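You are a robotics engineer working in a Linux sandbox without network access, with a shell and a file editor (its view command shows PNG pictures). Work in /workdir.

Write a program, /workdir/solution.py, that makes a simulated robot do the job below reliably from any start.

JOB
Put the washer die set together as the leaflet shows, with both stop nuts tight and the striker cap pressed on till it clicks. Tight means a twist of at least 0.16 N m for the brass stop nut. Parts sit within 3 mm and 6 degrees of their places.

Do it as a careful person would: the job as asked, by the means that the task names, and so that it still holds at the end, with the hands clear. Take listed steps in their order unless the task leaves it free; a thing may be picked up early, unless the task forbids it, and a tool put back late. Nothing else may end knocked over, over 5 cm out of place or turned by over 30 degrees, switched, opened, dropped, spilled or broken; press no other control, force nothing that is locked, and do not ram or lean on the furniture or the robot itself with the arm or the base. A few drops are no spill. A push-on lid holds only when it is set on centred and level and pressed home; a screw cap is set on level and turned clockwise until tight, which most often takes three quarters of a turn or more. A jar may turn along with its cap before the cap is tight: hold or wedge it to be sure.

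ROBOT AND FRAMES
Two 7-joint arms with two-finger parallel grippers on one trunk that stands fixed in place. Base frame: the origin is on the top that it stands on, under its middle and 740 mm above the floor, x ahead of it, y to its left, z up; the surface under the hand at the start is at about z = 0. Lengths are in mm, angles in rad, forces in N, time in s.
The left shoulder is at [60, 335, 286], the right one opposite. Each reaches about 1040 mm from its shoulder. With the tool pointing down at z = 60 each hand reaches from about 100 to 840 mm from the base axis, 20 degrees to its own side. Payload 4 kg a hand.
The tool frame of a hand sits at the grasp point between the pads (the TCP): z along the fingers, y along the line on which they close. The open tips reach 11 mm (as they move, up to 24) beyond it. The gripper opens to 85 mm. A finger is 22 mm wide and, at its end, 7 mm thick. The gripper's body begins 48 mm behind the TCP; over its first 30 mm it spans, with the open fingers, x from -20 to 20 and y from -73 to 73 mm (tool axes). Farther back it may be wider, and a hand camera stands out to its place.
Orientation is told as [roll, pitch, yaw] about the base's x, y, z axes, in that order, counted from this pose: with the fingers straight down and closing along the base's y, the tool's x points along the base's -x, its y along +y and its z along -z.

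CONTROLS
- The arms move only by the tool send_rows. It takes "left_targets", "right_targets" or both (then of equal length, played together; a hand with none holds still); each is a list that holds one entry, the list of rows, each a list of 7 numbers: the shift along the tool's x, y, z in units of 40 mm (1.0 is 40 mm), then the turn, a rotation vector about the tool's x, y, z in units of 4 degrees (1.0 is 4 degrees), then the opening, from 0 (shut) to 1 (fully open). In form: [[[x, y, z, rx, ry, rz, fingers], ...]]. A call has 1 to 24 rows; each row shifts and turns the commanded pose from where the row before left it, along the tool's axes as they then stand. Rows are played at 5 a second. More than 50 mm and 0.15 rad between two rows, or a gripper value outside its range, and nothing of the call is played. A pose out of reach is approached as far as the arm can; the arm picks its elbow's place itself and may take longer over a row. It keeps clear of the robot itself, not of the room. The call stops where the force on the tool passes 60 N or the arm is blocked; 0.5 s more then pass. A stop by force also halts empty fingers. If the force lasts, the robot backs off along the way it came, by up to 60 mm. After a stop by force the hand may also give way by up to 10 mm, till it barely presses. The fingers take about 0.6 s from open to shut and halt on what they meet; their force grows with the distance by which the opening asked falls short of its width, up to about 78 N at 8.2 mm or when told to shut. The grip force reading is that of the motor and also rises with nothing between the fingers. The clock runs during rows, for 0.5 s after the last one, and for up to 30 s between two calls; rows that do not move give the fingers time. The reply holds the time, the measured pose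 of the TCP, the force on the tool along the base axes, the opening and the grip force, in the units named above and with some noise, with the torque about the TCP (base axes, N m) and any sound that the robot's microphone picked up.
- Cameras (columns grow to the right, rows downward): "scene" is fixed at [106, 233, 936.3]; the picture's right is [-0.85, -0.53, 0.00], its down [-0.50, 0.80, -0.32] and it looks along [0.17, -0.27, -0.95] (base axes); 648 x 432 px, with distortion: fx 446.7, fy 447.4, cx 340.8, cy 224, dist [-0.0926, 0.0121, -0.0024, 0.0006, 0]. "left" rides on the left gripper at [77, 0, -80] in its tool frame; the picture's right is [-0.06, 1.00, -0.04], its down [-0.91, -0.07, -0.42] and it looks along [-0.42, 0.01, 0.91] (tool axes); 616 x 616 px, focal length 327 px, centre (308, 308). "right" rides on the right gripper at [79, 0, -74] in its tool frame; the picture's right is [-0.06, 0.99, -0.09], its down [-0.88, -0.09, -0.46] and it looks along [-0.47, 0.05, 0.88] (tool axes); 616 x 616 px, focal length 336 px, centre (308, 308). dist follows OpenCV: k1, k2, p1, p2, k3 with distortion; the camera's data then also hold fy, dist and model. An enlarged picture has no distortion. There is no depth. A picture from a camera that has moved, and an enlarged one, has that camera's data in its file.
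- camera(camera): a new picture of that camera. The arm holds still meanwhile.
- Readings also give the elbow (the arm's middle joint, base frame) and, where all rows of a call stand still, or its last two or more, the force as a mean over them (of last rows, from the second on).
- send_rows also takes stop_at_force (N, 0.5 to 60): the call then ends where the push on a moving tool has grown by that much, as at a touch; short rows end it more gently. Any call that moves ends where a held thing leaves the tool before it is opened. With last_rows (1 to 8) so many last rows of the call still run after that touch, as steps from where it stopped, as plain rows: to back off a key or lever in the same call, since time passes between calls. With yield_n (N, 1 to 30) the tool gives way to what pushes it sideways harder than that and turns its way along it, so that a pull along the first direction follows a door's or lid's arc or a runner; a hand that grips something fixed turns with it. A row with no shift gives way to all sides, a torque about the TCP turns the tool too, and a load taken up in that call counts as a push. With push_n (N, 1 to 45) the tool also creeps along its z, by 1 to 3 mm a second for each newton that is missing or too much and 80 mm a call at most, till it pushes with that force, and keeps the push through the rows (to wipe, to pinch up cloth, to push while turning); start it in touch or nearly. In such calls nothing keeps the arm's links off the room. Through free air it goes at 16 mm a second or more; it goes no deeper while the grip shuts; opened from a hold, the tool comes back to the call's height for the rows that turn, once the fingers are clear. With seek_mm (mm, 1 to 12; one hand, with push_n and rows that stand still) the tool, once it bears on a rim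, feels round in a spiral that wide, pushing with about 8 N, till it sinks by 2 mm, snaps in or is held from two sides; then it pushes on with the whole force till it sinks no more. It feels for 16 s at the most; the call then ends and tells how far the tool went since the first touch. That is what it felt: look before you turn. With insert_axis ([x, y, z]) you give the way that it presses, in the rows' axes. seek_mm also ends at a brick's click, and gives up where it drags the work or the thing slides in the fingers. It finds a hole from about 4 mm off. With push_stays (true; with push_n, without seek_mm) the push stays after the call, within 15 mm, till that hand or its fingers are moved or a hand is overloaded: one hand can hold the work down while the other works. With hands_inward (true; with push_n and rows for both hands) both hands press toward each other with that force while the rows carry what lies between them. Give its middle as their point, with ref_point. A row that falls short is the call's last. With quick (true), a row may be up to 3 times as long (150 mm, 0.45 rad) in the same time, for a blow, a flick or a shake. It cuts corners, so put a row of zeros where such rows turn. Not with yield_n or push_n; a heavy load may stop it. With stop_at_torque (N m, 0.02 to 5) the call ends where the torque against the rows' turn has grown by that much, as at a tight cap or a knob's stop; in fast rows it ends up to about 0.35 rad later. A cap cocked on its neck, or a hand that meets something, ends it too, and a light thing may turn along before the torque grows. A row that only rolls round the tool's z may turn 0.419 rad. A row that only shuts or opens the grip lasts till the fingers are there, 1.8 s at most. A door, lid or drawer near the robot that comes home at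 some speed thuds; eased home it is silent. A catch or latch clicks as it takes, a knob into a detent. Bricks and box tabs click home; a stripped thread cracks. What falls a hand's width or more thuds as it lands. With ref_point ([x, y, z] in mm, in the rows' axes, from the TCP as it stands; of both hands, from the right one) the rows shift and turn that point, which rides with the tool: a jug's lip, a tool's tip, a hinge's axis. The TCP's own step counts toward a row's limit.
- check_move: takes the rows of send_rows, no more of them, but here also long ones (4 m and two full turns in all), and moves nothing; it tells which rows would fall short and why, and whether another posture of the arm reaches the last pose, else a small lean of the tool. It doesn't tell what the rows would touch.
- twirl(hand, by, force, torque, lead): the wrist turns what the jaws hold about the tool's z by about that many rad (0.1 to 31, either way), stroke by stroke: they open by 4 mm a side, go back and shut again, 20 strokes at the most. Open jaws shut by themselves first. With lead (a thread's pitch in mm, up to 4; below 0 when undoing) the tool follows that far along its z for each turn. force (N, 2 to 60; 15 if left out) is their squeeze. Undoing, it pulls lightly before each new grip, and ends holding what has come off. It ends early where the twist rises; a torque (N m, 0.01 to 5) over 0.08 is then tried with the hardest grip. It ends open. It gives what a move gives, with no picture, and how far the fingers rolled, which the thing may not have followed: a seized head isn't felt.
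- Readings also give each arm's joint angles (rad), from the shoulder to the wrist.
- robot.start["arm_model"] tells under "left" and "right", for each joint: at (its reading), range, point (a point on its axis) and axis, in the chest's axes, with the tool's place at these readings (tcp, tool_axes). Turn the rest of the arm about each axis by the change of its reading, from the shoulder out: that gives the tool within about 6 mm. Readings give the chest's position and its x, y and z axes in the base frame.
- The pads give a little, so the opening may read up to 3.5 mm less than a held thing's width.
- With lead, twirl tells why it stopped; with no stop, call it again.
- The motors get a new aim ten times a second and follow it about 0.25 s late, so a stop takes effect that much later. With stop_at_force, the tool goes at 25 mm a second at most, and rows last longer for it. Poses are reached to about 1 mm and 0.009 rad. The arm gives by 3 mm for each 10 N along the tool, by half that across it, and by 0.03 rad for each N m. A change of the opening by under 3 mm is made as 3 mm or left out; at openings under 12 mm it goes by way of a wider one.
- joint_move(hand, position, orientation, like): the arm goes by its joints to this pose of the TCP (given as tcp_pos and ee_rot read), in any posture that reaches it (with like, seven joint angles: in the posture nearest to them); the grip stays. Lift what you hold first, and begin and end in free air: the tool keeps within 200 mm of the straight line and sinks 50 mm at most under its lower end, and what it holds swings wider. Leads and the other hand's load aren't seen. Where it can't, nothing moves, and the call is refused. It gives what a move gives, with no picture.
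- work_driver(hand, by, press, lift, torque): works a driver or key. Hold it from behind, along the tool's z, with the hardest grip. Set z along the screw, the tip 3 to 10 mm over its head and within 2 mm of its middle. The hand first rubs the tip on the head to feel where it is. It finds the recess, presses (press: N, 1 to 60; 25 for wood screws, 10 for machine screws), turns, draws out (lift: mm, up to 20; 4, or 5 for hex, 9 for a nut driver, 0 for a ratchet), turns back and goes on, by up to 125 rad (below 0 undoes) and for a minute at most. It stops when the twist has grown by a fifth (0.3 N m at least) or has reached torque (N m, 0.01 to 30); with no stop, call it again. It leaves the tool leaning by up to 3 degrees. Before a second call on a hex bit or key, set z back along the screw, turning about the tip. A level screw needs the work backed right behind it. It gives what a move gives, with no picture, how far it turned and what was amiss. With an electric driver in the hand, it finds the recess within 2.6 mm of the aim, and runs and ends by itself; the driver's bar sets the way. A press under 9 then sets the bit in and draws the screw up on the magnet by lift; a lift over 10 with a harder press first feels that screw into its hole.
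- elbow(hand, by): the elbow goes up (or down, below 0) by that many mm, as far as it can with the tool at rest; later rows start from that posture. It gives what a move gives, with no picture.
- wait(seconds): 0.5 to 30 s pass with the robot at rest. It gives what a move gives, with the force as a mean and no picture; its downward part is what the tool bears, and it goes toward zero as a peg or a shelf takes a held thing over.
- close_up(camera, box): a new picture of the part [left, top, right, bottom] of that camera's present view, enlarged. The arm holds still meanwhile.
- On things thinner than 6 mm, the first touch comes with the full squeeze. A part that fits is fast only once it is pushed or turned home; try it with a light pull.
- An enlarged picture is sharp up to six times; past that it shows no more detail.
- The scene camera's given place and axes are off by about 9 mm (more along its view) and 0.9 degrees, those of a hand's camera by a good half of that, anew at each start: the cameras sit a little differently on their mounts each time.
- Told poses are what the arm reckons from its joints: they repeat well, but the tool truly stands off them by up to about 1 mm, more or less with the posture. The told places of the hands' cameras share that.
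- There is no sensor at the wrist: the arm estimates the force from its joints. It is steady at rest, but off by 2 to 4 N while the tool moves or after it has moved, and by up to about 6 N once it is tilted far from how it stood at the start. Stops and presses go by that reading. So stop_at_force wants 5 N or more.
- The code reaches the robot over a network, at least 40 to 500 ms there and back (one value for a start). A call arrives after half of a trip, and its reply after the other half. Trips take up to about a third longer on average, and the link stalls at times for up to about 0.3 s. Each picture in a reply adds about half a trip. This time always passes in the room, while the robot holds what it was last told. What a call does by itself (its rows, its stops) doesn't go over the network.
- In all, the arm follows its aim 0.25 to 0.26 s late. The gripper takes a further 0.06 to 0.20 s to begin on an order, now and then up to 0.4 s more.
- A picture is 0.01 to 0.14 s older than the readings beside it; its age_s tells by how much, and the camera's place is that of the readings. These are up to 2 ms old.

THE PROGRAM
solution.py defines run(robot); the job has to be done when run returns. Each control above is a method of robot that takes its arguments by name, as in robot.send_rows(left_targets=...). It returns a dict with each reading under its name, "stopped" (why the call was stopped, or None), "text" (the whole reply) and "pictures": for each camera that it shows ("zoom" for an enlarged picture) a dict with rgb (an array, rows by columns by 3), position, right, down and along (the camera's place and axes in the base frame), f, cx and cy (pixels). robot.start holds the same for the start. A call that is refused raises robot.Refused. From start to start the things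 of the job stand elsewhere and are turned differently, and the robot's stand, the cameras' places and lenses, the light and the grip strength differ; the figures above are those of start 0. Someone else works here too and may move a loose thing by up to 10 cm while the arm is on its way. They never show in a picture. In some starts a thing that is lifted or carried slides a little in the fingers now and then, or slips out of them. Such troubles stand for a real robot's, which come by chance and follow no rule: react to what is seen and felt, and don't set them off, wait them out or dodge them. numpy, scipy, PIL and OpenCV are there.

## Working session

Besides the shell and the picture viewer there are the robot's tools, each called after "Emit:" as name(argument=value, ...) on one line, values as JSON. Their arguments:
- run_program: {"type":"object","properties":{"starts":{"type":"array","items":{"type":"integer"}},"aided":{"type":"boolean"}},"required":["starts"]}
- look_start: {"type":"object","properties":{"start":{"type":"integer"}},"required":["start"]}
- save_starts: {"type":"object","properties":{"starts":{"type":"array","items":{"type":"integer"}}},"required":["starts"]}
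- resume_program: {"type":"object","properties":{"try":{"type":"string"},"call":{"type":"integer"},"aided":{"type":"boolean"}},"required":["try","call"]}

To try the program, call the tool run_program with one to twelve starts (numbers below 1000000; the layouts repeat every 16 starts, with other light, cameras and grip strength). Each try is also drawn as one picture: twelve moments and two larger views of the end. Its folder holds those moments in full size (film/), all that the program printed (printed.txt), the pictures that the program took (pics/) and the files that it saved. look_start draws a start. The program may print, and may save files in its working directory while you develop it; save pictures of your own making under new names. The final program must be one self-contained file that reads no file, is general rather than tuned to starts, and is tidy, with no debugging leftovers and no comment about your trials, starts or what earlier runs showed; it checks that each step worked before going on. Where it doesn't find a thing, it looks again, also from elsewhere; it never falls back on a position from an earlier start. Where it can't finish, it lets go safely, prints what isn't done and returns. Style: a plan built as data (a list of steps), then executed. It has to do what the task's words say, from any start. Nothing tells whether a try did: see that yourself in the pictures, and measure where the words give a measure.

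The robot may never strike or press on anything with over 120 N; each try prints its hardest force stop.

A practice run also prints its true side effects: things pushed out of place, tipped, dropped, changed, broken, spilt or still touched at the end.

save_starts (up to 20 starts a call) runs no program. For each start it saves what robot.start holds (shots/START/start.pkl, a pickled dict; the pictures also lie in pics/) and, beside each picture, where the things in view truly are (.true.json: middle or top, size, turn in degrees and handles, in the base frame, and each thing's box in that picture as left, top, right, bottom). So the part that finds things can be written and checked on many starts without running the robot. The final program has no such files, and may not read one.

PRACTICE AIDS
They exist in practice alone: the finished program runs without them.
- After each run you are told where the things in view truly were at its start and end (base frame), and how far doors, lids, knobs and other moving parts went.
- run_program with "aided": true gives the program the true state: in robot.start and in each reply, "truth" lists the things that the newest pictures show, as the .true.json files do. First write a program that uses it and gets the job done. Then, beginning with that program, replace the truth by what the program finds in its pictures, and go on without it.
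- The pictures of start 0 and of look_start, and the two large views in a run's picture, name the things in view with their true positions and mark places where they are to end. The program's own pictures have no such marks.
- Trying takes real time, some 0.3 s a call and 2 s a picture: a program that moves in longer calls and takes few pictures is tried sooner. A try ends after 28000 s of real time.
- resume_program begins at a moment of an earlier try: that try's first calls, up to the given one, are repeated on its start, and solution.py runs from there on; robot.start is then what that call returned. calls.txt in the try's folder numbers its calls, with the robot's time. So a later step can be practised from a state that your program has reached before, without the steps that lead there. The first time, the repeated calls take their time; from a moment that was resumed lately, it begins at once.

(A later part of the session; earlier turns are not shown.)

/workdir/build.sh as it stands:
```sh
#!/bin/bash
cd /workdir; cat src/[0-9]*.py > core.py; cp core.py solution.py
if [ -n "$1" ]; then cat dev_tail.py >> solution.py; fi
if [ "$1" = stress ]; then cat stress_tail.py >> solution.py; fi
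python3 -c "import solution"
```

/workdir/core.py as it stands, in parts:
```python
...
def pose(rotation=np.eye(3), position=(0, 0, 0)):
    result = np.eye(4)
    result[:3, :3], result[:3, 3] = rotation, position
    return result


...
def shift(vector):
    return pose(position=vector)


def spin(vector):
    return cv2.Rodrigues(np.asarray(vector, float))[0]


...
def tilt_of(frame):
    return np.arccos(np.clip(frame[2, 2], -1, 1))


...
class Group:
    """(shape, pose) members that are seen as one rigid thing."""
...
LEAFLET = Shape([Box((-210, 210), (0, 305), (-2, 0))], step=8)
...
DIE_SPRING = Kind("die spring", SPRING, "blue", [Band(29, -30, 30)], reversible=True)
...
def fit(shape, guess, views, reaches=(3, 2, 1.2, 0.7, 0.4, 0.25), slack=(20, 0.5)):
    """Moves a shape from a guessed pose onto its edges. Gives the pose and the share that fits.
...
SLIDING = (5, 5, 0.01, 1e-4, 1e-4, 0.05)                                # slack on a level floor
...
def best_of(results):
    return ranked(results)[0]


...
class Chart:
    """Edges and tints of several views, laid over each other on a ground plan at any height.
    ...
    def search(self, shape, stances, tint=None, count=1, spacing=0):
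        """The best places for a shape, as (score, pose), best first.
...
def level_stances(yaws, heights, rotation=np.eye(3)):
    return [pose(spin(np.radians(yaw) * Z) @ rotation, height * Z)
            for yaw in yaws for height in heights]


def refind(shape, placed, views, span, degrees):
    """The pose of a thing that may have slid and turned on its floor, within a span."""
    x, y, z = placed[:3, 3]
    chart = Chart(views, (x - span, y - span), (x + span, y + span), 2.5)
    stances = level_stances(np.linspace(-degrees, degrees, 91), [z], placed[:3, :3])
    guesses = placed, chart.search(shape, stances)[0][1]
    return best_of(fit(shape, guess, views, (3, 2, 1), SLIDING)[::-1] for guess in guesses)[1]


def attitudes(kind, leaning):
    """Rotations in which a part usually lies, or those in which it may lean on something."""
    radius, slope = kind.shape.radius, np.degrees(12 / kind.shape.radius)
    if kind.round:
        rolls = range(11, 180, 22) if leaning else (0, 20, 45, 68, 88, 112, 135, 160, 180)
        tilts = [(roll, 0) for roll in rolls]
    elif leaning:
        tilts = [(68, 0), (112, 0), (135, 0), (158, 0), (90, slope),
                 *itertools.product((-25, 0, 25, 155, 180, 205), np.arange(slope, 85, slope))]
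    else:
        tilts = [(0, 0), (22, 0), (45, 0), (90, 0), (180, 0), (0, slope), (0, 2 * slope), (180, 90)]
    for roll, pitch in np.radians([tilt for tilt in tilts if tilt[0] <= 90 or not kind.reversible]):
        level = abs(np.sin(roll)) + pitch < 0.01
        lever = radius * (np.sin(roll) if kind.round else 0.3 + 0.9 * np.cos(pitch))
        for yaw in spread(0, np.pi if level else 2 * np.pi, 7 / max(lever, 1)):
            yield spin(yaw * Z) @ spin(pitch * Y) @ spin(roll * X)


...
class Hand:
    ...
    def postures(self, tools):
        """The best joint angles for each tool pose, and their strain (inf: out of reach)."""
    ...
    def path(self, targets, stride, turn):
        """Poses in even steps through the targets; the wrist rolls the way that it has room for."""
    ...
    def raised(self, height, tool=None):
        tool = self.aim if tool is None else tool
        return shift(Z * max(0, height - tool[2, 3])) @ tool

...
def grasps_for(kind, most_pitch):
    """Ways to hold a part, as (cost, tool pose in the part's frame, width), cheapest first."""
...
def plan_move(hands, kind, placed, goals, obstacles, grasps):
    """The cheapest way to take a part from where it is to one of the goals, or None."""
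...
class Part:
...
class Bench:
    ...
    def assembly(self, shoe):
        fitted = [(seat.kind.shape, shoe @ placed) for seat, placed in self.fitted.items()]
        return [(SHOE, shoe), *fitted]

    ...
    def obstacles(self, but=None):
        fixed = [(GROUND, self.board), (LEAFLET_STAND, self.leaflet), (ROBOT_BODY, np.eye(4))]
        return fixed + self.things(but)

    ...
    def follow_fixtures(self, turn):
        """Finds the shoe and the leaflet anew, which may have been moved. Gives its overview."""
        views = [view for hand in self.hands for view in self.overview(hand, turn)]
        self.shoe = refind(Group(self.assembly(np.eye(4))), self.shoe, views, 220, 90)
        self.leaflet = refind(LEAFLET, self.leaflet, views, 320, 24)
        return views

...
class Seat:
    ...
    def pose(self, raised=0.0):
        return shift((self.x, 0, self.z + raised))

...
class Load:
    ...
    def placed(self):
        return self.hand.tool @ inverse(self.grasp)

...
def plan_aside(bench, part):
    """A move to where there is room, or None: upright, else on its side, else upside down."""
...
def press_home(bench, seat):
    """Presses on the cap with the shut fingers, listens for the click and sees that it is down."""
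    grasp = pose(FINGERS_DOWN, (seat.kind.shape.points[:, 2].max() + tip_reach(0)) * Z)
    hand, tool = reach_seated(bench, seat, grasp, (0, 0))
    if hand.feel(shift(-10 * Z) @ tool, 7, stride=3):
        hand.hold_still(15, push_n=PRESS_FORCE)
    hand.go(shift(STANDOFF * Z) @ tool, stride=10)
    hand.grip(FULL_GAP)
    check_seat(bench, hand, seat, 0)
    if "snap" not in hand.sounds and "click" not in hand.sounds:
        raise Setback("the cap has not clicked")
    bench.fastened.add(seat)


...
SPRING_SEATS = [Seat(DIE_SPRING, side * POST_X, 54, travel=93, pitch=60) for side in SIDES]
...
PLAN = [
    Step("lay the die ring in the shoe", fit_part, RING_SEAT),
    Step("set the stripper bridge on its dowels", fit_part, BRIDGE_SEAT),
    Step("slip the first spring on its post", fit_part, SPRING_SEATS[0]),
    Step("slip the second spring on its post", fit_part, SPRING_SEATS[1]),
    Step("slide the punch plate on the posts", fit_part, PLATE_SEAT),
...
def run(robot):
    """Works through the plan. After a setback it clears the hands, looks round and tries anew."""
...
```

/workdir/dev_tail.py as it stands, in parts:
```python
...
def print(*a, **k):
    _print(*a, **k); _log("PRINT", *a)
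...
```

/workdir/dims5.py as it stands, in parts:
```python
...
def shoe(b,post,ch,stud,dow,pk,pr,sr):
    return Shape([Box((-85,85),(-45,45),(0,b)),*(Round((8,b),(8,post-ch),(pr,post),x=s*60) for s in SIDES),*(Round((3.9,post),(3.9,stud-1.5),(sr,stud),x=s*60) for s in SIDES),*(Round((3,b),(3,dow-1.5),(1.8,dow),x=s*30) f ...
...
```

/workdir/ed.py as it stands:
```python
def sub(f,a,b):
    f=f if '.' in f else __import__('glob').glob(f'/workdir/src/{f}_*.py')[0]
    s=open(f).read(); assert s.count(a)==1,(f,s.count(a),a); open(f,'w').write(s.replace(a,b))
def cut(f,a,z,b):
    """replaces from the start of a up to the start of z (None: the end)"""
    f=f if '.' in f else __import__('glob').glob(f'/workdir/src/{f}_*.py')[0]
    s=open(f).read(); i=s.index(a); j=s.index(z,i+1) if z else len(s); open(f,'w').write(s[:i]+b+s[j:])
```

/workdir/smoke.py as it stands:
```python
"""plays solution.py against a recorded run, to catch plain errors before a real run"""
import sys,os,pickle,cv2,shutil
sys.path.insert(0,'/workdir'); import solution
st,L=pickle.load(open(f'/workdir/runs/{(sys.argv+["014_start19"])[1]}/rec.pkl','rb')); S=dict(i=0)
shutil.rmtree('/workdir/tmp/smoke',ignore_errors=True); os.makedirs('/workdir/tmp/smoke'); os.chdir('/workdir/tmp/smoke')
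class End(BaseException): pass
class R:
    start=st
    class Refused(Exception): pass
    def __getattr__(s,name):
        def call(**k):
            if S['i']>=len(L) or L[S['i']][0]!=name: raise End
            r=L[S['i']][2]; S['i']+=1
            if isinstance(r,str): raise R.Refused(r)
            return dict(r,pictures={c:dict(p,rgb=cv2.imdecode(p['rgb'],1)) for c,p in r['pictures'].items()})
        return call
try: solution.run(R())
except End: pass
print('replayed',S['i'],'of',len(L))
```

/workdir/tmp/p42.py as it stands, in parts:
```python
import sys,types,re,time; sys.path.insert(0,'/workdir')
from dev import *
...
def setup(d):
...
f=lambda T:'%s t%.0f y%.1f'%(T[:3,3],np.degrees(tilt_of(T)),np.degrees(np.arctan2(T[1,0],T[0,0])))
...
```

```bash
cd /workdir && python3 - <<'E'
import sys; sys.path.insert(0,'/workdir')
from ed import *
sub('3','def refind(shape, placed, views, span, degrees):','def refind(shape, placed, views, span, degrees, tint=None):')
sub('3','chart.search(shape, stances)[0][1]\n    return best_of','chart.search(shape, stances, tint)[0][1]\n    return best_of')
sub('6','views, 320, 24)','views, 320, 24, "steel")')
E
./build.sh; cp tmp/p42.py p42.py; cat > tmp/t.py <<'E'
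import sys; sys.path.insert(0,'/workdir')
from p42 import *
for d in '020_start42','020_start50','020_start44':
    B,L,V,log=setup(d); old=B.leaflet; print(d,f(old))
    for e in sorted({int(l[1:].split()[0]) for l in log if 'ranked GROUP' in l})[-7:]:
        views=[V(i) for i in range(e) if L[i][0]=='camera' and i>e-16][-4:]
        T=refind(LEAFLET,old,views,320,24,'steel'); print('  ',e,f(T),'%.2f'%fit(LEAFLET,T,views,(1,),SLIDING)[1],flush=True)
E
time python3 - < tmp/t.py
```

```text
020_start42 [503.9   2.4  -0.5] t60 y-88.3
   505 [503.9   2.4  -0.5] t60 y-88.3 0.81
   536 [532.   -3.7   0.3] t60 y-82.4 0.58
   586 [503.1  -1.8  -2.1] t60 y-88.4 0.12
   642 [532.2  -3.9   0.7] t60 y-82.9 0.64
   700 [532.1  -4.5   0.3] t60 y-82.8 0.61
   756 [532.1  -4.    0.3] t60 y-82.4 0.69
   812 [533.6  -5.2  -1.1] t60 y-82.5 0.46
020_start50 [494.1  33.2   3.5] t60 y-84.6
   664 [511.7  33.1   3.7] t60 y-83.0 0.86
   718 [511.6  33.    3.5] t60 y-83.0 0.83
   776 [511.7  32.8   3.5] t60 y-83.0 0.77
   834 [511.7  32.5   3.5] t60 y-82.9 0.84
   888 [511.7  32.8   3.5] t60 y-82.9 0.88
   944 [511.7  32.8   3.5] t60 y-82.9 0.82
   1000 [511.6  33.1   3.5] t60 y-83.0 0.85
020_start44 [514.7 126.2   1.8] t60 y-88.8
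   310 [515.  125.5   2.3] t60 y-89.0 0.50
   366 [514.8 126.    1.9] t60 y-88.9 0.63
   442 [514.7 125.9   1.8] t60 y-88.9 0.59
   516 [515.  125.4   2.2] t60 y-89.0 0.59
   590 [514.9 125.5   2.1] t60 y-88.9 0.61
   684 [514.7 126.4   1.8] t60 y-89.0 0.51
   758 [514.9 125.2   2.2] t60 y-89.1 0.56
real	0m21.134s
user	0m19.536s
sys	0m0.974s
```

```bash
cd /workdir && python3 - <<'E'
import sys; sys.path.insert(0,'/workdir')
from ed import *
cut('3','def refind(','def attitudes(','''def refind(shape, placed, views, span, yaws):
    """The pose of a thing that may have slid on its floor within a span, and turned."""
    x, y, z = placed[:3, 3]
    chart = Chart(views, (x - span, y - span), (x + span, y + span), 2.5)
    found = chart.search(shape, level_stances(yaws, [z], placed[:3, :3]), count=3, spacing=15)
    guesses = [placed, *(guess for _, guess in found[:8])]
    return best_of(fit(shape, guess, views, (3, 2, 1), SLIDING)[::-1] for guess in guesses)[1]


''')
sub('6','views, 320, 24, "steel")','views, 320, range(-24, 25))')
sub('6','''        self.shoe = refind(Group(self.assembly(np.eye(4))), self.shoe, views, 220, 90)
''','''        whole = Group(self.assembly(np.eye(4)))
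        self.shoe = refind(whole, self.shoe, views, 220, range(-90, 90, 2))
''')
E
./build.sh; time python3 - < tmp/t.py | head -9
```

```text
020_start42 [503.9   2.4  -0.5] t60 y-88.3Traceback (most recent call last):
  File "<stdin>", line 7, in <module>
TypeError: refind() takes 5 positional arguments but 6 were given

real	0m0.730s
user	0m0.718s
sys	0m0.185s
```

```bash
cd /workdir && sed -i "s/320,24,'steel')/320,range(-24,25))/" tmp/t.py && time python3 - < tmp/t.py | head -9
```

```text
020_start42 [503.9   2.4  -0.5] t60 y-88.3
   505 [503.9   2.4  -0.5] t60 y-88.3 0.81
   536 [531.9  -3.9   0.6] t60 y-82.3 0.59
   586 [532.1  -3.7   0.4] t60 y-82.4 0.43
   642 [532.   -3.5   1. ] t60 y-82.4 0.77
   700 [531.8  -3.7   0.6] t60 y-82.4 0.76
   756 [532.   -3.8   0.3] t60 y-82.4 0.68
   812 [533.9  -7.4  -1.1] t60 y-82.9 0.46
020_start50 [494.1  33.2   3.5] t60 y-84.6Traceback (most recent call last):
  File "<stdin>", line 7, in <module>
BrokenPipeError: [Errno 32] Broken pipe
Exception ignored on flushing sys.stdout:
BrokenPipeError: [Errno 32] Broken pipe

real	0m10.166s
user	0m9.724s
sys	0m0.551s
```

```bash
cd /workdir && python3 - <<'E'
import sys; sys.path.insert(0,'/workdir')
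from ed import *
sub('7','''    if "snap" not in hand.sounds and "click" not in hand.sounds:
''','''    if not any(sound in either.sounds for either in bench.hands for sound in ("snap", "click")):
''')
E
./build.sh && cp core.py tmp/core021.py && cat > tmp/t.py <<'E'
import ast,re,subprocess,resource
s=open('/workdir/solution.py').read(); t=ast.parse(s)
names={n.name for n in ast.walk(t) if isinstance(n,(ast.FunctionDef,ast.ClassDef))}|{n.id for a in t.body if isinstance(a,ast.Assign) for x in a.targets for n in ast.walk(x) if isinstance(n,ast.Name)}
print('unused:',[n for n in names if len(re.findall(r'\b%s\b'%n,s))<2])
import builtins,symtable
def walk(tb):
    for x in tb.get_symbols():
        if x.is_global() and x.is_referenced(): yield x.get_name()
    for c in tb.get_children(): yield from walk(c)
import sys; sys.path.insert(0,'/workdir'); import solution
print('undefined:',{n for n in walk(symtable.symtable(s,'s','exec')) if not hasattr(solution,n) and not hasattr(builtins,n)})
print(subprocess.run('python3 smoke.py 020_start51',shell=True,capture_output=True,text=True)); print(resource.getrusage(resource.RUSAGE_CHILDREN).ru_maxrss//1000,'MB')
E
cp tmp/t.py lint.py; python3 lint.py; awk 'length>100' solution.py; wc -l solution.py
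```

```text
unused: ['run']
undefined: {'side'}
CompletedProcess(args='python3 smoke.py 020_start51', returncode=0, stdout='set the stripper bridge on its dowels: the left hand fell short\nreplayed 115 of 517\n', stderr='')
384 MB
1775 solution.py
```

```bash
cd /workdir && python3 - <<'E'
import dis,types,builtins,sys; sys.path.insert(0,'/workdir'); import solution
def walk(c):
    for i in dis.get_instructions(c):
        if i.opname=='LOAD_GLOBAL' and not hasattr(solution,i.argval) and not hasattr(builtins,i.argval): print('undefined',c.co_name,i.argval)
    for k in c.co_consts:
        if isinstance(k,types.CodeType): walk(k)
walk(compile(open('solution.py').read(),'s','exec')); print('checked',sys.version[:6])
E
cmp solution.py core.py && echo clean build
```

```text
checked 3.13.1
clean build
```

Emit:
run_program(starts=[100,101,102,103,104,105,106,107,108,109,110])

```text
start 100: the program ran to its end; ended at 1173 s after 318 calls; force stops 0; side effects: none; picture: runs/021_start100/film.png
truly, at the start (base frame, mm): die shoe middle [404.0, 30.0, 68.0], turned -133.0 degrees; die ring middle [461.0, -162.0, 21.0], turned -153.0 degrees; yellow stripper bridge middle [322.0, 197.0, 22.0], turned -121.0 degrees; blue die spring middle [156.0, 146.0, 12.0], turned -79.0 degrees; blue die spring middle [194.0, 352.0, 12.0], turned -177.0 degrees; punch plate middle [266.0, 36.0, 18.0], turned 97.0 degrees; blanking punch middle [429.0, 159.0, 46.0], turned 48.0 degrees; red striker cap middle [397.0, 248.0, 21.0], turned -102.0 degrees; brass stop nut middle [337.0, -168.0, 19.0], turned 45.0 degrees; brass stop nut middle [266.0, -186.0, 19.0], turned 174.0 degrees; washer die set leaflet middle [608.0, 77.0, 130.0], turned -83.0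 degrees; washer die set kit board middle [346.0, 46.0, 16.0], turned -83.0 degrees
truly, at the end (base frame, mm): die shoe middle [404.0, 30.0, 68.0], turned -133.0 degrees; yellow stripper bridge middle [404.0, 30.0, 46.0], turned 48.0 degrees; blue die spring middle [444.0, 74.0, 64.0], turned 109.0 degrees; blue die spring middle [363.0, -14.0, 64.0], turned 138.0 degrees; punch plate middle [404.0, 30.0, 102.0], turned -133.0 degrees; blanking punch middle [405.0, 30.0, 90.0], turned -164.0 degrees; red striker cap middle [405.0, 30.0, 129.0], turned -104.0 degrees; brass stop nut middle [445.0, 74.0, 119.0], turned 121.0 degrees; brass stop nut middle [363.0, -14.0, 119.0], turned 75.0 degrees; washer die set leaflet middle [608.0, 77.0, 130.0], turned -83.0 degrees; washer die set kit board middle [346.0, 46.0, 16.0], turned -83.0 degrees
set the second stop nut on its stud: the stop nut is not where it was
The die set is together.

start 101: the program ran to its end; ended at 1084 s after 301 calls; force stops 0; side effects: none; picture: runs/021_start101/film.png
truly, at the start (base frame, mm): die shoe middle [357.0, 14.0, 66.0], turned -113.0 degrees; die ring middle [424.0, 174.0, 19.0], turned 167.0 degrees; yellow stripper bridge middle [313.0, 200.0, 20.0], turned -36.0 degrees; blue die spring middle [258.0, 253.0, 38.0], turned 27.0 degrees; blue die spring middle [223.0, 164.0, 38.0], turned -72.0 degrees; punch plate middle [259.0, -138.0, 16.0], turned -72.0 degrees; blanking punch middle [466.0, -67.0, 44.0], turned -29.0 degrees; red striker cap middle [375.0, -183.0, 19.0], turned -46.0 degrees; brass stop nut middle [447.0, -231.0, 17.0], turned 48.0 degrees; brass stop nut middle [296.0, -274.0, 8.0], turned -100.0 degrees; washer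 die set leaflet middle [593.0, 92.0, 129.0], turned -85.0 degrees; washer die set kit board middle [349.0, 14.0, 14.0], turned -85.0 degrees
truly, at the end (base frame, mm): die shoe middle [357.0, 14.0, 66.0], turned -113.0 degrees; die ring middle [357.0, 14.0, 33.0], turned 23.0 degrees; yellow stripper bridge middle [357.0, 14.0, 44.0], turned -114.0 degrees; blue die spring middle [333.0, -41.0, 62.0], turned 54.0 degrees; blue die spring middle [381.0, 69.0, 62.0], turned 23.0 degrees; punch plate middle [356.0, 14.0, 100.0], turned -113.0 degrees; blanking punch middle [356.0, 14.0, 88.0], turned -19.0 degrees; red striker cap middle [356.0, 14.0, 128.0], turned -143.0 degrees; brass stop nut middle [381.0, 69.0, 118.0], turned -3.0 degrees; brass stop nut middle [333.0, -41.0, 118.0], turned -124.0 degrees; washer die set kit board middle [349.0, 14.0, 14.0], turned -85.0 degrees; washer die set leaflet middle [593.0, 92.0, 129.0], turned -85.0 degrees
slip the first spring on its post: the left hand was stopped: stopped in row 9 (left hand): the held thing left the tool; the commanded pose is now the measured one
The die set is together.

start 102: the program ran to its end; ended at 1447 s after 453 calls; force stops 0; side effects: none; picture: runs/021_start102/film.png
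truly, at the start (base frame, mm): die shoe middle [361.0, 64.0, 65.0], turned -90.0 degrees; die ring middle [477.0, -98.0, 18.0], turned -46.0 degrees; yellow stripper bridge middle [368.0, 268.0, 19.0], turned -92.0 degrees; blue die spring middle [292.0, 172.0, 37.0], turned -98.0 degrees; blue die spring middle [146.0, 215.0, 9.0], turned -81.0 degrees; punch plate middle [222.0, 302.0, 13.0], turned -171.0 degrees; blanking punch middle [368.0, -105.0, 43.0], turned -144.0 degrees; red striker cap middle [418.0, 188.0, 18.0], turned -156.0 degrees; brass stop nut middle [260.0, -133.0, 16.0], turned 169.0 degrees; brass stop nut middle [219.0, -222.0, 6.0], turned -3.0 degrees; washer die set leaflet middle [599.0, 65.0, 128.0], turned -84.0 degrees; washer die set kit board middle [335.0, 38.0, 13.0], turned -84.0 degrees
truly, at the end (base frame, mm): die shoe middle [361.0, 64.0, 65.0], turned -90.0 degrees; die ring middle [361.0, 64.0, 32.0], turned 99.0 degrees; yellow stripper bridge middle [361.0, 64.0, 43.0], turned -90.0 degrees; blue die spring middle [361.0, 124.0, 61.0], turned -93.0 degrees; blue die spring middle [146.0, 215.0, 9.0], turned -81.0 degrees; punch plate middle [222.0, 303.0, 13.0], turned -172.0 degrees; blanking punch middle [368.0, -105.0, 43.0], turned -144.0 degrees; red striker cap middle [418.0, 188.0, 18.0], turned -156.0 degrees; brass stop nut middle [260.0, -133.0, 16.0], turned 169.0 degrees; brass stop nut middle [219.0, -222.0, 6.0], turned -3.0 degrees; washer die set kit board middle [335.0, 38.0, 13.0], turned -84.0 degrees
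slip the second spring on its post: row 1 steps farther than a row can; nothing moved
slip the second spring on its post: row 1 steps farther than a row can; nothing moved
slip the second spring on its post: row 1 steps farther than a row can; nothing moved
slip the second spring on its post: row 1 steps farther than a row can; nothing moved
slip the second spring on its post: row 1 steps farther than a row can; nothing moved
slip the second spring on its post: row 1 steps farther than a row can; nothing moved
slip the second spring on its post: row 1 steps farther than a row can; nothing moved
slip the second spring on its post: row 1 steps farther than a row can; nothing moved
Not done: slip the second spring on its post; slide the punch plate on the posts; set the first stop nut on its stud; screw the first stop nut tight; set the second stop nut on its stud; screw the second stop nut tight; put the punch through the plate; set the striker cap on the punch; press the striker cap home

start 103: the program ran to its end; ended at 1109 s after 289 calls; force stops 0; side effects: none; picture: runs/021_start103/film.png
truly, at the start (base frame, mm): die shoe middle [378.0, 58.0, 67.0], turned -94.0 degrees; die ring middle [425.0, 212.0, 20.0], turned 121.0 degrees; yellow stripper bridge middle [316.0, 213.0, 21.0], turned 72.0 degrees; blue die spring middle [313.0, 302.0, 39.0], turned -150.0 degrees; blue die spring middle [374.0, -83.0, 39.0], turned -106.0 degrees; punch plate middle [240.0, 28.0, 17.0], turned -140.0 degrees; blanking punch middle [233.0, 183.0, 45.0], turned 167.0 degrees; red striker cap middle [410.0, -157.0, 20.0], turned -6.0 degrees; brass stop nut middle [231.0, 106.0, 18.0], turned -102.0 degrees; brass stop nut middle [230.0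, -167.0, 9.0], turned -19.0 degrees; washer die set leaflet middle [596.0, 86.0, 129.0], turned -85.0 degrees; washer die set kit board middle [353.0, 51.0, 15.0], turned -85.0 degrees
truly, at the end (base frame, mm): die shoe middle [378.0, 59.0, 67.0], turned -94.0 degrees; die ring middle [378.0, 59.0, 34.0], turned -106.0 degrees; yellow stripper bridge middle [378.0, 59.0, 45.0], turned 86.0 degrees; blue die spring middle [383.0, 119.0, 63.0], turned -153.0 degrees; blue die spring middle [374.0, -1.0, 63.0], turned 15.0 degrees; punch plate middle [378.0, 59.0, 101.0], turned -95.0 degrees; blanking punch middle [378.0, 59.0, 89.0], turned -154.0 degrees; red striker cap middle [378.0, 59.0, 128.0], turned 34.0 degrees; brass stop nut middle [383.0, 118.0, 118.0], turned -49.0 degrees; brass stop nut middle [373.0, -1.0, 118.0], turned 2.0 degrees; washer die set kit board middle [353.0, 51.0, 15.0], turned -85.0 degrees; washer die set leaflet middle [596.0, 86.0, 129.0], turned -85.0 degrees
The die set is together.

start 104: the program ran to its end; ended at 1035 s after 277 calls; force stops 0; side effects: none; picture: runs/021_start104/film.png
truly, at the start (base frame, mm): die shoe middle [425.0, 13.0, 63.0], turned 98.0 degrees; die ring middle [445.0, 151.0, 16.0], turned -47.0 degrees; yellow stripper bridge middle [369.0, 249.0, 17.0], turned 46.0 degrees; blue die spring middle [363.0, -143.0, 35.0], turned 47.0 degrees; blue die spring middle [234.0, 207.0, 35.0], turned -81.0 degrees; punch plate middle [249.0, 63.0, 13.0], turned 95.0 degrees; blanking punch middle [459.0, 238.0, 41.0], turned 5.0 degrees; red striker cap middle [426.0, -189.0, 16.0], turned 19.0 degrees; brass stop nut middle [417.0, -240.0, 14.0], turned -164.0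 degrees; brass stop nut middle [271.0, -201.0, 14.0], turned -117.0 degrees; washer die set leaflet middle [607.0, 9.0, 125.0], turned -93.0 degrees; washer die set kit board middle [354.0, 23.0, 11.0], turned -90.0 degrees
truly, at the end (base frame, mm): die shoe middle [425.0, 13.0, 63.0], turned 98.0 degrees; die ring middle [424.0, 13.0, 30.0], turned -88.0 degrees; yellow stripper bridge middle [425.0, 13.0, 41.0], turned 98.0 degrees; blue die spring middle [416.0, 72.0, 59.0], turned -175.0 degrees; blue die spring middle [433.0, -47.0, 59.0], turned -11.0 degrees; punch plate middle [425.0, 13.0, 97.0], turned 98.0 degrees; blanking punch middle [425.0, 13.0, 85.0], turned 26.0 degrees; red striker cap middle [425.0, 13.0, 124.0], turned -171.0 degrees; brass stop nut middle [433.0, -47.0, 114.0], turned 16.0 degrees; brass stop nut middle [416.0, 72.0, 114.0], turned 178.0 degrees; washer die set leaflet middle [607.0, 9.0, 125.0], turned -93.0 degrees; washer die set kit board middle [354.0, 23.0, 11.0], turned -90.0 degrees
The die set is together.

start 105: the program ran to its end; ended at 1243 s after 319 calls; force stops 0; side effects: none; picture: runs/021_start105/film.png
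truly, at the start (base frame, mm): die shoe middle [364.0, -33.0, 60.0], turned -73.0 degrees; die ring middle [387.0, 151.0, 13.0], turned 56.0 degrees; yellow stripper bridge middle [312.0, 154.0, 14.0], turned 173.0 degrees; blue die spring middle [300.0, 305.0, 5.0], turned 167.0 degrees; blue die spring middle [419.0, -240.0, 32.0], turned 148.0 degrees; punch plate middle [212.0, -49.0, 10.0], turned -100.0 degrees; blanking punch middle [281.0, 95.0, 38.0], turned 39.0 degrees; red striker cap middle [334.0, -159.0, 13.0], turned -31.0 degrees; brass stop nut middle [206.0, -162.0, 11.0], turned -175.0 degrees; brass stop nut middle [219.0, -276.0, 11.0], turned -29.0 degrees; washer die set leaflet middle [573.0, -21.0, 123.0], turned -92.0 degrees; washer die set kit board middle [324.0, -22.0, 8.0], turned -91.0 degrees
truly, at the end (base frame, mm): die shoe middle [364.0, -32.0, 60.0], turned -73.0 degrees; die ring middle [365.0, -32.0, 27.0], turned 35.0 degrees; yellow stripper bridge middle [364.0, -32.0, 38.0], turned 107.0 degrees; blue die spring middle [382.0, -90.0, 56.0], turned 112.0 degrees; blue die spring middle [347.0, 25.0, 56.0], turned -19.0 degrees; punch plate middle [364.0, -32.0, 94.0], turned -73.0 degrees; red striker cap middle [365.0, -32.0, 121.0], turned 64.0 degrees; brass stop nut middle [347.0, 25.0, 112.0], turned 73.0 degrees; brass stop nut middle [381.0, -90.0, 112.0], turned -55.0 degrees; washer die set leaflet middle [573.0, -21.0, 123.0], turned -92.0 degrees; washer die set kit board middle [324.0, -21.0, 8.0], turned -91.0 degrees
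lay the die ring in the shoe: the left hand was stopped: stopped in row 5 (left hand): the held thing left the tool; the commanded pose is now the measured one
The die set is together.

start 106: the program ran to its end; ended at 987 s after 281 calls; force stops 0; side effects: none; picture: runs/021_start106/film.png
truly, at the start (base frame, mm): die shoe middle [412.0, -9.0, 65.0], turned 86.0 degrees; die ring middle [443.0, 187.0, 18.0], turned -179.0 degrees; yellow stripper bridge middle [297.0, 144.0, 19.0], turned 138.0 degrees; blue die spring middle [310.0, 244.0, 37.0], turned 78.0 degrees; blue die spring middle [283.0, -75.0, 37.0], turned -103.0 degrees; punch plate middle [264.0, 33.0, 15.0], turned -41.0 degrees; blanking punch middle [457.0, -182.0, 43.0], turned 113.0 degrees; red striker cap middle [365.0, -203.0, 18.0], turned 90.0 degrees; brass stop nut middle [319.0, -101.0, 16.0], turned 7.0 degrees; brass stop nut middle [181.0, -228.0, 4.0], turned 110.0 degrees; washer die set leaflet middle [601.0, 5.0, 127.0], turned -88.0 degrees; washer die set kit board middle [336.0, -3.0, 13.0], turned -88.0 degrees
truly, at the end (base frame, mm): die shoe middle [412.0, -9.0, 65.0], turned 86.0 degrees; die ring middle [413.0, -9.0, 32.0], turned -131.0 degrees; yellow stripper bridge middle [412.0, -9.0, 43.0], turned 86.0 degrees; blue die spring middle [408.0, -69.0, 61.0], turned 135.0 degrees; blue die spring middle [417.0, 50.0, 61.0], turned 28.0 degrees; punch plate middle [412.0, -9.0, 99.0], turned 86.0 degrees; blanking punch middle [412.0, -9.0, 87.0], turned 150.0 degrees; red striker cap middle [412.0, -9.0, 126.0], turned 128.0 degrees; brass stop nut middle [417.0, 51.0, 116.0], turned 117.0 degrees; brass stop nut middle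 [408.0, -69.0, 116.0], turned -104.0 degrees; washer die set leaflet middle [601.0, 5.0, 127.0], turned -88.0 degrees; washer die set kit board middle [336.0, -3.0, 13.0], turned -88.0 degrees
The die set is together.

start 107: the program ran to its end; ended at 1830 s after 385 calls; force stops 0; side effects: none; picture: runs/021_start107/film.png
truly, at the start (base frame, mm): die shoe middle [394.0, -65.0, 62.0], turned -93.0 degrees; die ring middle [440.0, -265.0, 15.0], turned -61.0 degrees; yellow stripper bridge middle [439.0, 125.0, 16.0], turned -169.0 degrees; blue die spring middle [383.0, 257.0, 6.0], turned 178.0 degrees; blue die spring middle [306.0, 105.0, 34.0], turned -29.0 degrees; punch plate middle [251.0, -68.0, 12.0], turned -131.0 degrees; blanking punch middle [516.0, -144.0, 22.0], turned 93.0 degrees; red striker cap middle [475.0, -39.0, 15.0], turned -99.0 degrees; brass stop nut middle [380.0, -299.0, 13.0], turned 2.0 degrees; brass stop nut middle [189.0, -272.0, 1.0], turned 18.0 degrees; washer die set leaflet middle [630.0, -79.0, 124.0], turned -92.0 degrees; washer die set kit board middle [359.0, -63.0, 10.0], turned -93.0 degrees
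truly, at the end (base frame, mm): die shoe middle [394.0, -66.0, 62.0], turned -93.0 degrees; yellow stripper bridge middle [394.0, -66.0, 40.0], turned -93.0 degrees; blue die spring middle [391.0, -125.0, 58.0], turned 74.0 degrees; blue die spring middle [397.0, -5.0, 58.0], turned -29.0 degrees; punch plate middle [394.0, -65.0, 96.0], turned 87.0 degrees; blanking punch middle [394.0, -65.0, 84.0], turned -96.0 degrees; red striker cap middle [394.0, -65.0, 123.0], turned -10.0 degrees; brass stop nut middle [397.0, -6.0, 113.0], turned 155.0 degrees; brass stop nut middle [392.0, -126.0, 113.0], turned -169.0 degrees; washer die set kit board middle [358.0, -63.0, 10.0], turned -93.0 degrees; washer die set leaflet middle [633.0, -79.0, 124.0], turned -92.0 degrees
put the punch through the plate: no blanking punch was found
The die set is together.

start 108: the program ran to its end; ended at 1425 s after 384 calls; force stops 0; side effects: none; picture: runs/021_start108/film.png
truly, at the start (base frame, mm): die shoe middle [378.0, 87.0, 67.0], turned -88.0 degrees; die ring middle [350.0, -129.0, 20.0], turned 138.0 degrees; yellow stripper bridge middle [294.0, 282.0, 21.0], turned -71.0 degrees; blue die spring middle [210.0, 227.0, 39.0], turned -162.0 degrees; blue die spring middle [313.0, 343.0, 39.0], turned -135.0 degrees; punch plate middle [239.0, 109.0, 17.0], turned 90.0 degrees; blanking punch middle [363.0, -66.0, 45.0], turned 35.0 degrees; red striker cap middle [429.0, 253.0, 20.0], turned -73.0 degrees; brass stop nut middle [325.0, -168.0, 18.0], turned -135.0 degrees; brass stop nut middle [280.0, -183.0, 18.0], turned 15.0 degrees; washer die set leaflet middle [610.0, 128.0, 130.0], turned -89.0 degrees; washer die set kit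 board middle [343.0, 86.0, 15.0], turned -88.0 degrees
truly, at the end (base frame, mm): die shoe middle [378.0, 86.0, 67.0], turned -88.0 degrees; die ring middle [377.0, 86.0, 34.0], turned 129.0 degrees; yellow stripper bridge middle [378.0, 86.0, 45.0], turned -88.0 degrees; blue die spring middle [376.0, 146.0, 63.0], turned -139.0 degrees; blue die spring middle [380.0, 27.0, 63.0], turned -125.0 degrees; punch plate middle [377.0, 86.0, 101.0], turned 92.0 degrees; blanking punch middle [377.0, 86.0, 89.0], turned 95.0 degrees; red striker cap middle [377.0, 86.0, 128.0], turned 61.0 degrees; brass stop nut middle [376.0, 146.0, 118.0], turned 62.0 degrees; brass stop nut middle [379.0, 26.0, 118.0], turned -37.0 degrees; washer die set kit board middle [343.0, 85.0, 15.0], turned -88.0 degrees; washer die set leaflet middle [610.0, 128.0, 130.0], turned -89.0 degrees
set the first stop nut on its stud: the stop nut is not where it was
set the second stop nut on its stud: the right hand was stopped: stopped in row 4 (right hand): the held thing left the tool; the commanded pose is now the measured one
set the second stop nut on its stud: the right hand was stopped: stopped in row 4 (right hand): the held thing left the tool; the commanded pose is now the measured one
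put the punch through the plate: the right hand was stopped: stopped in row 5 (right hand): the held thing left the tool; the commanded pose is now the measured one
The die set is together.

start 109: the program ran to its end; ended at 1684 s after 506 calls; force stops 0; side effects: none; picture: runs/021_start109/film.png
truly, at the start (base frame, mm): die shoe middle [359.0, -19.0, 64.0], turned 84.0 degrees; die ring middle [385.0, 103.0, 17.0], turned -114.0 degrees; yellow stripper bridge middle [276.0, 118.0, 18.0], turned 112.0 degrees; blue die spring middle [167.0, 132.0, 36.0], turned 163.0 degrees; blue die spring middle [96.0, 243.0, 9.0], turned -100.0 degrees; punch plate middle [170.0, -9.0, 14.0], turned -167.0 degrees; blanking punch middle [337.0, -209.0, 42.0], turned 53.0 degrees; red striker cap middle [284.0, -191.0, 17.0], turned 155.0 degrees; brass stop nut middle [177.0, -177.0, 15.0], turned 131.0 degrees; brass stop nut middle [184.0, -291.0, 7.0], turned -67.0 degrees; washer die set leaflet middle [538.0, -23.0, 127.0], turned -93.0 degrees; washer die set kit board middle [274.0, -8.0, 12.0], turned -93.0 degrees; narrow flattened carton middle [892.0, -531.0, 138.0], turned -93.0 degrees
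truly, at the end (base frame, mm): die shoe middle [359.0, -19.0, 64.0], turned 84.0 degrees; die ring middle [359.0, -19.0, 31.0], turned 2.0 degrees; yellow stripper bridge middle [360.0, -19.0, 42.0], turned 84.0 degrees; blue die spring middle [366.0, 41.0, 60.0], turned -126.0 degrees; blue die spring middle [4.0, 241.0, 9.0], turned -56.0 degrees; punch plate middle [170.0, -9.0, 14.0], turned -167.0 degrees; blanking punch middle [337.0, -209.0, 42.0], turned 53.0 degrees; red striker cap middle [284.0, -191.0, 17.0], turned 155.0 degrees; brass stop nut middle [177.0, -177.0, 15.0], turned 131.0 degrees; brass stop nut middle [184.0, -291.0, 7.0], turned -67.0 degrees; washer die set kit board middle [274.0, -8.0, 12.0], turned -93.0 degrees
slip the second spring on its post: the die spring is not where it was
slip the second spring on its post: no die spring was found
slip the second spring on its post: the left hand fell short
slip the second spring on its post: the left hand was stopped: stopped in row 5 (left hand): the held thing left the tool; the commanded pose is now the measured one
slip the second spring on its post: the left hand fell short
slip the second spring on its post: the left hand fell short
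slip the second spring on its post: row 1 steps farther than a row can; nothing moved
slip the second spring on its post: row 1 steps farther than a row can; nothing moved
Not done: slip the second spring on its post; slide the punch plate on the posts; set the first stop nut on its stud; screw the first stop nut tight; set the second stop nut on its stud; screw the second stop nut tight; put the punch through the plate; set the striker cap on the punch; press the striker cap home

start 110: the program ran to its end; ended at 1031 s after 274 calls; force stops 0; side effects: none; picture: runs/021_start110/film.png
truly, at the start (base frame, mm): die shoe middle [374.0, 13.0, 70.0], turned -112.0 degrees; die ring middle [434.0, -253.0, 23.0], turned 42.0 degrees; yellow stripper bridge middle [420.0, 170.0, 24.0], turned -67.0 degrees; blue die spring middle [297.0, 204.0, 42.0], turned 68.0 degrees; blue die spring middle [209.0, -184.0, 42.0], turned 4.0 degrees; punch plate middle [230.0, -26.0, 20.0], turned 66.0 degrees; blanking punch middle [351.0, -198.0, 48.0], turned -158.0 degrees; red striker cap middle [321.0, 133.0, 23.0], turned -101.0 degrees; brass stop nut middle [298.0, -175.0, 21.0], turned -52.0 degrees; brass stop nut middle [192.0, -297.0, 9.0], turned -80.0 degrees; washer die set leaflet middle [582.0, -24.0, 132.0], turned -86.0 degrees; washer die set kit board middle [327.0, -53.0, 18.0], turned -86.0 degrees
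truly, at the end (base frame, mm): die shoe middle [374.0, 13.0, 70.0], turned -112.0 degrees; die ring middle [374.0, 13.0, 37.0], turned -166.0 degrees; yellow stripper bridge middle [375.0, 13.0, 48.0], turned 69.0 degrees; blue die spring middle [396.0, 69.0, 66.0], turned 107.0 degrees; blue die spring middle [352.0, -43.0, 66.0], turned -38.0 degrees; punch plate middle [375.0, 13.0, 104.0], turned 68.0 degrees; blanking punch middle [375.0, 13.0, 92.0], turned 72.0 degrees; red striker cap middle [375.0, 13.0, 131.0], turned 152.0 degrees; brass stop nut middle [397.0, 69.0, 121.0], turned 32.0 degrees; brass stop nut middle [352.0, -43.0, 121.0], turned -134.0 degrees; washer die set leaflet middle [582.0, -24.0, 132.0], turned -86.0 degrees; washer die set kit board middle [327.0, -53.0, 18.0], turned -86.0 degrees
The die set is together.
```

```bash
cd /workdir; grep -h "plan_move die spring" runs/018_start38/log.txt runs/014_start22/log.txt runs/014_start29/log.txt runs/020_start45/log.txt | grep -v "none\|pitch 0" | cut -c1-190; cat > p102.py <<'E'
import sys; sys.path.insert(0,'/workdir')
from p42 import *
def say(m): return None if m is None else '%s c%.1f o%.0f w%d p%.0f %s -> %s'%(m.hand.name,m.cost,m.opening-m.width,m.width,180-np.degrees(tilt_of(m.grasp)),f(m.source@m.grasp),f(m.target@m.grasp))
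for d,p,yaws in ('018_start38',(146,215,9),(-81,)),('014_start29',(96,243,9),(-100,)),('014_start29',(4,241,9),(-56,)):
    B,L,V,log=setup(d); del L; B.fitted={s.seat:s.seat.pose() for s in PLAN[:3]}
    for yaw in yaws:
        part=Part(DIE_SPRING,pose(spin(np.radians(yaw)*Z)@spin(np.pi/2*X),p)); B.loose=[part]
        for R in spin(np.pi/2*X),spin(np.pi/2*Y):
            part.placed=pose(spin(np.radians(yaw)*Z)@R,p); t=time.time()
            m=plan_move(B.hands,DIE_SPRING,part.placed,[B.shoe@SPRING_SEATS[1].pose()],B.obstacles(part),grasps_for(DIE_SPRING,60)) or plan_aside(B,part)
            print(d,'axis',part.placed[:2,2].round(1),say(m),'%.1fs'%(time.time()-t))
            if m and len(sys.argv)>1:
                T=m.source@m.grasp; U=T@shift(-45*Z)
                for t in [T,U]+[m.hand.raised(h,U) for h in (120,180,240,300)]:
                    j,s=m.hand.postures(t); print('     ',int(t[2,3]),np.degrees(j[0]).round(),s)
E
python3 p102.py v
```

```text
[249 720s] plan_move die spring left cost 2.0 open 47 grasp z40.3 pitch 15; tool [296.1 169.6  77.7] t165.0 y168.1 -> [364.8 123.3 100.7] t165.0 y166.0 cpu 1.1
[279 805s] plan_move die spring left cost 2.0 open 47 grasp z40.3 pitch 15; tool [297.8 168.9  77.8] t165.0 y161.5 -> [364.8 122.6 100.7] t165.0 y166.3 cpu 0.8
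[342 976s] plan_move die spring right cost 6.9 open 47 grasp z31.0 pitch 60; tool [126.8 134.4  24.2] t152.0 y15.5 -> [347.2   7.1  91.4] t120.0 y166.2 cpu 1.5
[93 248s] plan_move die spring left cost 2.0 open 47 grasp z40.3 pitch 15; tool [296.3 170.3  76.6] t165.0 y164.3 -> [364.5 122.7 101. ] t165.0 y164.5 cpu 0.9
[116 289s] plan_move die spring left cost 6.6 open 47 grasp z31.0 pitch 60; tool [171.  216.6  24. ] t149.7 y-173.5 -> [346.7  -0.   91.7] t120.0 y-165.4 cpu 1.7
[81 227s] plan_move die spring left cost 2.2 open 47 grasp z40.3 pitch 15; tool [168.5 127.7  76.2] t165.0 y-66.6 -> [369.8  39.8 100.4] t165.0 y-4.6 cpu 0.9
[104 284s] plan_move die spring left cost 6.8 open 47 grasp z31.0 pitch 60; tool [138.8 239.3  22.1] t149.7 y178.5 -> [338.7 -82.3  91.2] t120.0 y-169.5 cpu 1.2
[293 1301s] plan_move die spring left cost 2.3 open 47 grasp z40.3 pitch 15; tool [167.9 128.2  77.2] t165.0 y-58.2 -> [369.4  41.2 100.2] t165.0 y6.5 cpu 1.1
[392 1814s] plan_move die spring left cost 3.2 open 47 grasp z25.7 pitch 75; tool [308.9 117.8  37.2] t164.3 y145.3 -> [370.7 197.3  36.2] t165.0 y180.0 cpu 0.9
[481 2159s] plan_move die spring right cost 7.3 open 47 grasp z31.0 pitch 60; tool [265.1 145.7  36.4] t150.7 y-33.4 -> [350.5  41.9  90.9] t120.0 y171.1 cpu 1.1
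[507 2230s] plan_move die spring left cost 4.9 open 47 grasp z31.6 pitch 45; tool [133.2 229.3  20.9] t134.4 y164.9 -> [340.8 -80.   91.5] t135.0 y-173.5 cpu 0.5
018_start38 axis [-1.  -0.2] left c4.9 o18 w29 p45 [177.2 219.9  20.7] t135 y-170.9 -> [367.1  13.3  92. ] t135 y60.1 0.7s
      20 [ -8.  55. -28. 126.   5.  45. 147.] [0.1]
      52 [-10.  50. -30. 121.   4.  55. 148.] [0.]
      120 [-14.  41. -36. 121.   1.  65. 147.] [0.]
      180 [-19.  34. -42. 118.  -2.  75. 146.] [0.]
      240 [-25.  28. -50. 114.  -5.  85. 145.] [0.]
      300 [-39.  30. -72. 108.  -3.  95. 132.] [0.1]
018_start38 axis [ 0.2 -1. ] left c5.2 o18 w29 p45 [150.9 183.8  20.7] t135 y99.0 -> [367.1  13.3  92. ] t135 y60.1 0.7s
      20 [ 43.  60. -40. 119.  36.  68. 148.] [0.1]
      52 [ 44.  57. -43. 113.  32.  75. 151.] [0.1]
      120 [ 40.  49. -48. 112.  26.  83. 153.] [0.1]
      180 [ 37.  42. -54. 110.  22.  91. 155.] [0.2]
      240 [ 33.  37. -60. 106.  18. 100. 157.] [0.4]
      300 [ 29.  33. -65. 101.  15. 109. 158.] [0.9]
014_start29 axis [-1.   0.2] left c5.1 o18 w29 p45 [127.1 237.5  20.7] t135 y170.1 -> [341.6 -81.2  91.8] t135 y-171.1 0.8s
      20 [  4.  55. -28. 132.  13.  42. 147.] [0.3]
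      52 [  1.  50. -31. 127.  10.  52. 149.] [0.1]
      120 [ -3.  39. -37. 126.   5.  63. 150.] [0.1]
      180 [ -9.  32. -45. 123.   2.  74. 150.] [0.1]
      240 [-25.  33. -69. 119.   3.  86. 138.] [0.1]
      300 [-32.  28. -78. 113.  -1.  96. 137.] [0.2]
014_start29 axis [-0.2 -1. ] right c5.1 o18 w29 p75 [ 91.5 217.7  25. ] t165 y-100.0 -> [170.6 191.2  36.5] t165 y180.0 5.8s
      25 [ 60.  53. -45. 102.  69.  39. 116.] [0.1]
      68 [ 66.  43. -34. 103.  50.  33. 129.] [0.]
      120 [ 64.  38. -37. 101.  42.  39. 137.] [0.]
      180 [ 62.  33. -41.  96.  35.  47. 143.] [0.]
      240 [ 60.  29. -44.  90.  30.  56. 148.] [0.]
      300 [ 51.  32. -62.  83.  37.  70. 144.] [0.1]
014_start29 axis [-0.8 -0.6] left c4.9 o18 w29 p45 [-22.2 223.3  20.7] t135 y-146.1 -> [360.1 -69.9  91.8] t135 y-126.1 0.7s
      20 [119.  55. -28. 125.  28.  56. -26.] [0.1]
      52 [118.  51. -30. 120.  23.  65. -22.] [0.]
      120 [115.  41. -36. 119.  19.  74. -20.] [0.]
      180 [110.  34. -42. 117.  15.  84. -18.] [0.]
      240 [105.  28. -48. 112.  12.  94. -16.] [0.1]
      300 [ 99.  24. -55. 107.  10. 104. -15.] [0.5]
014_start29 axis [ 0.6 -0.8] left c5.0 o18 w29 p45 [ 21.7 214.8  20.7] t135 y124.0 -> [341.6 -81.2  91.8] t135 y-171.1 0.5s
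      20 [ 53.  55. -28. 133.  10.  40. 147.] [0.3]
      52 [ 50.  50. -31. 127.   8.  51. 148.] [0.2]
      120 [ 46.  39. -37. 127.   3.  62. 149.] [0.1]
      180 [ 39.  31. -45. 124.  -0.  73. 148.] [0.1]
      240 [ 23.  32. -70. 120.   1.  84. 136.] [0.1]
      300 [ 16.  28. -79. 114.  -3.  94. 134.] [0.1]
```

```bash
cd /workdir && sed -n 108,135p runs/021_start102/calls.txt | tr '\n' ';' | sed 's/ s / /g'; echo; tail -14 runs/021_start102/calls.txt | tr '\n' ';'; echo; ls runs/021_start102/pics/*.png | tail -4; ls runs/021_start102/film runs/021_start109/film | tr '\n' ' '
```

```text
108 266.3 joint_move;109 266.4 close_up;110 269.1 joint_move;111 269.1 close_up;112 277.6 send_rows;113 278.9 send_rows;114 280.0 send_rows;115 285.1 joint_move;116 285.2 camera;117 288.4 joint_move;118 288.5 camera;119 293.2 joint_move;120 295.4 joint_move;121 295.4 camera;122 298.7 joint_move;123 298.8 camera;124 333.4 joint_move;125 336.9 joint_move;126 337.0 close_up;127 339.7 joint_move;128 339.8 close_up;129 345.7 joint_move;130 345.8 close_up;131 348.5 joint_move;132 348.6 close_up;133 361.7 send_rows;134 363.0 send_rows;135 363.7 send_rows;
424 1416.1 s joint_move;425 1416.1 s close_up;426 1418.2 s joint_move;427 1418.2 s close_up;428 1424.8 s joint_move;429 1428.3 s joint_move;430 1428.4 s close_up;431 1431.1 s joint_move;432 1431.2 s close_up;433 1443.5 s send_rows;434 1444.8 s send_rows;435 1445.5 s send_rows;436 1446.3 s send_rows;437 1447.1 s send_rows;
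runs/021_start102/pics/490_zoom.png
runs/021_start102/pics/492_zoom.png
runs/021_start102/pics/495_zoom.png
runs/021_start102/pics/497_zoom.png
runs/021_start102/film: 00_0s.png 01_47s.png 02_72s.png 03_151s.png 04_225s.png 05_279s.png 06_444s.png 07_564s.png 08_794s.png 09_1146s.png 10_1283s.png 11_1447s.png  runs/021_start109/film: 00_0s.png 01_60s.png 02_87s.png 03_181s.png 04_244s.png 05_338s.png 06_471s.png 07_685s.png 08_886s.png 09_1243s.png 10_1475s.png 11_1684s.png 
```

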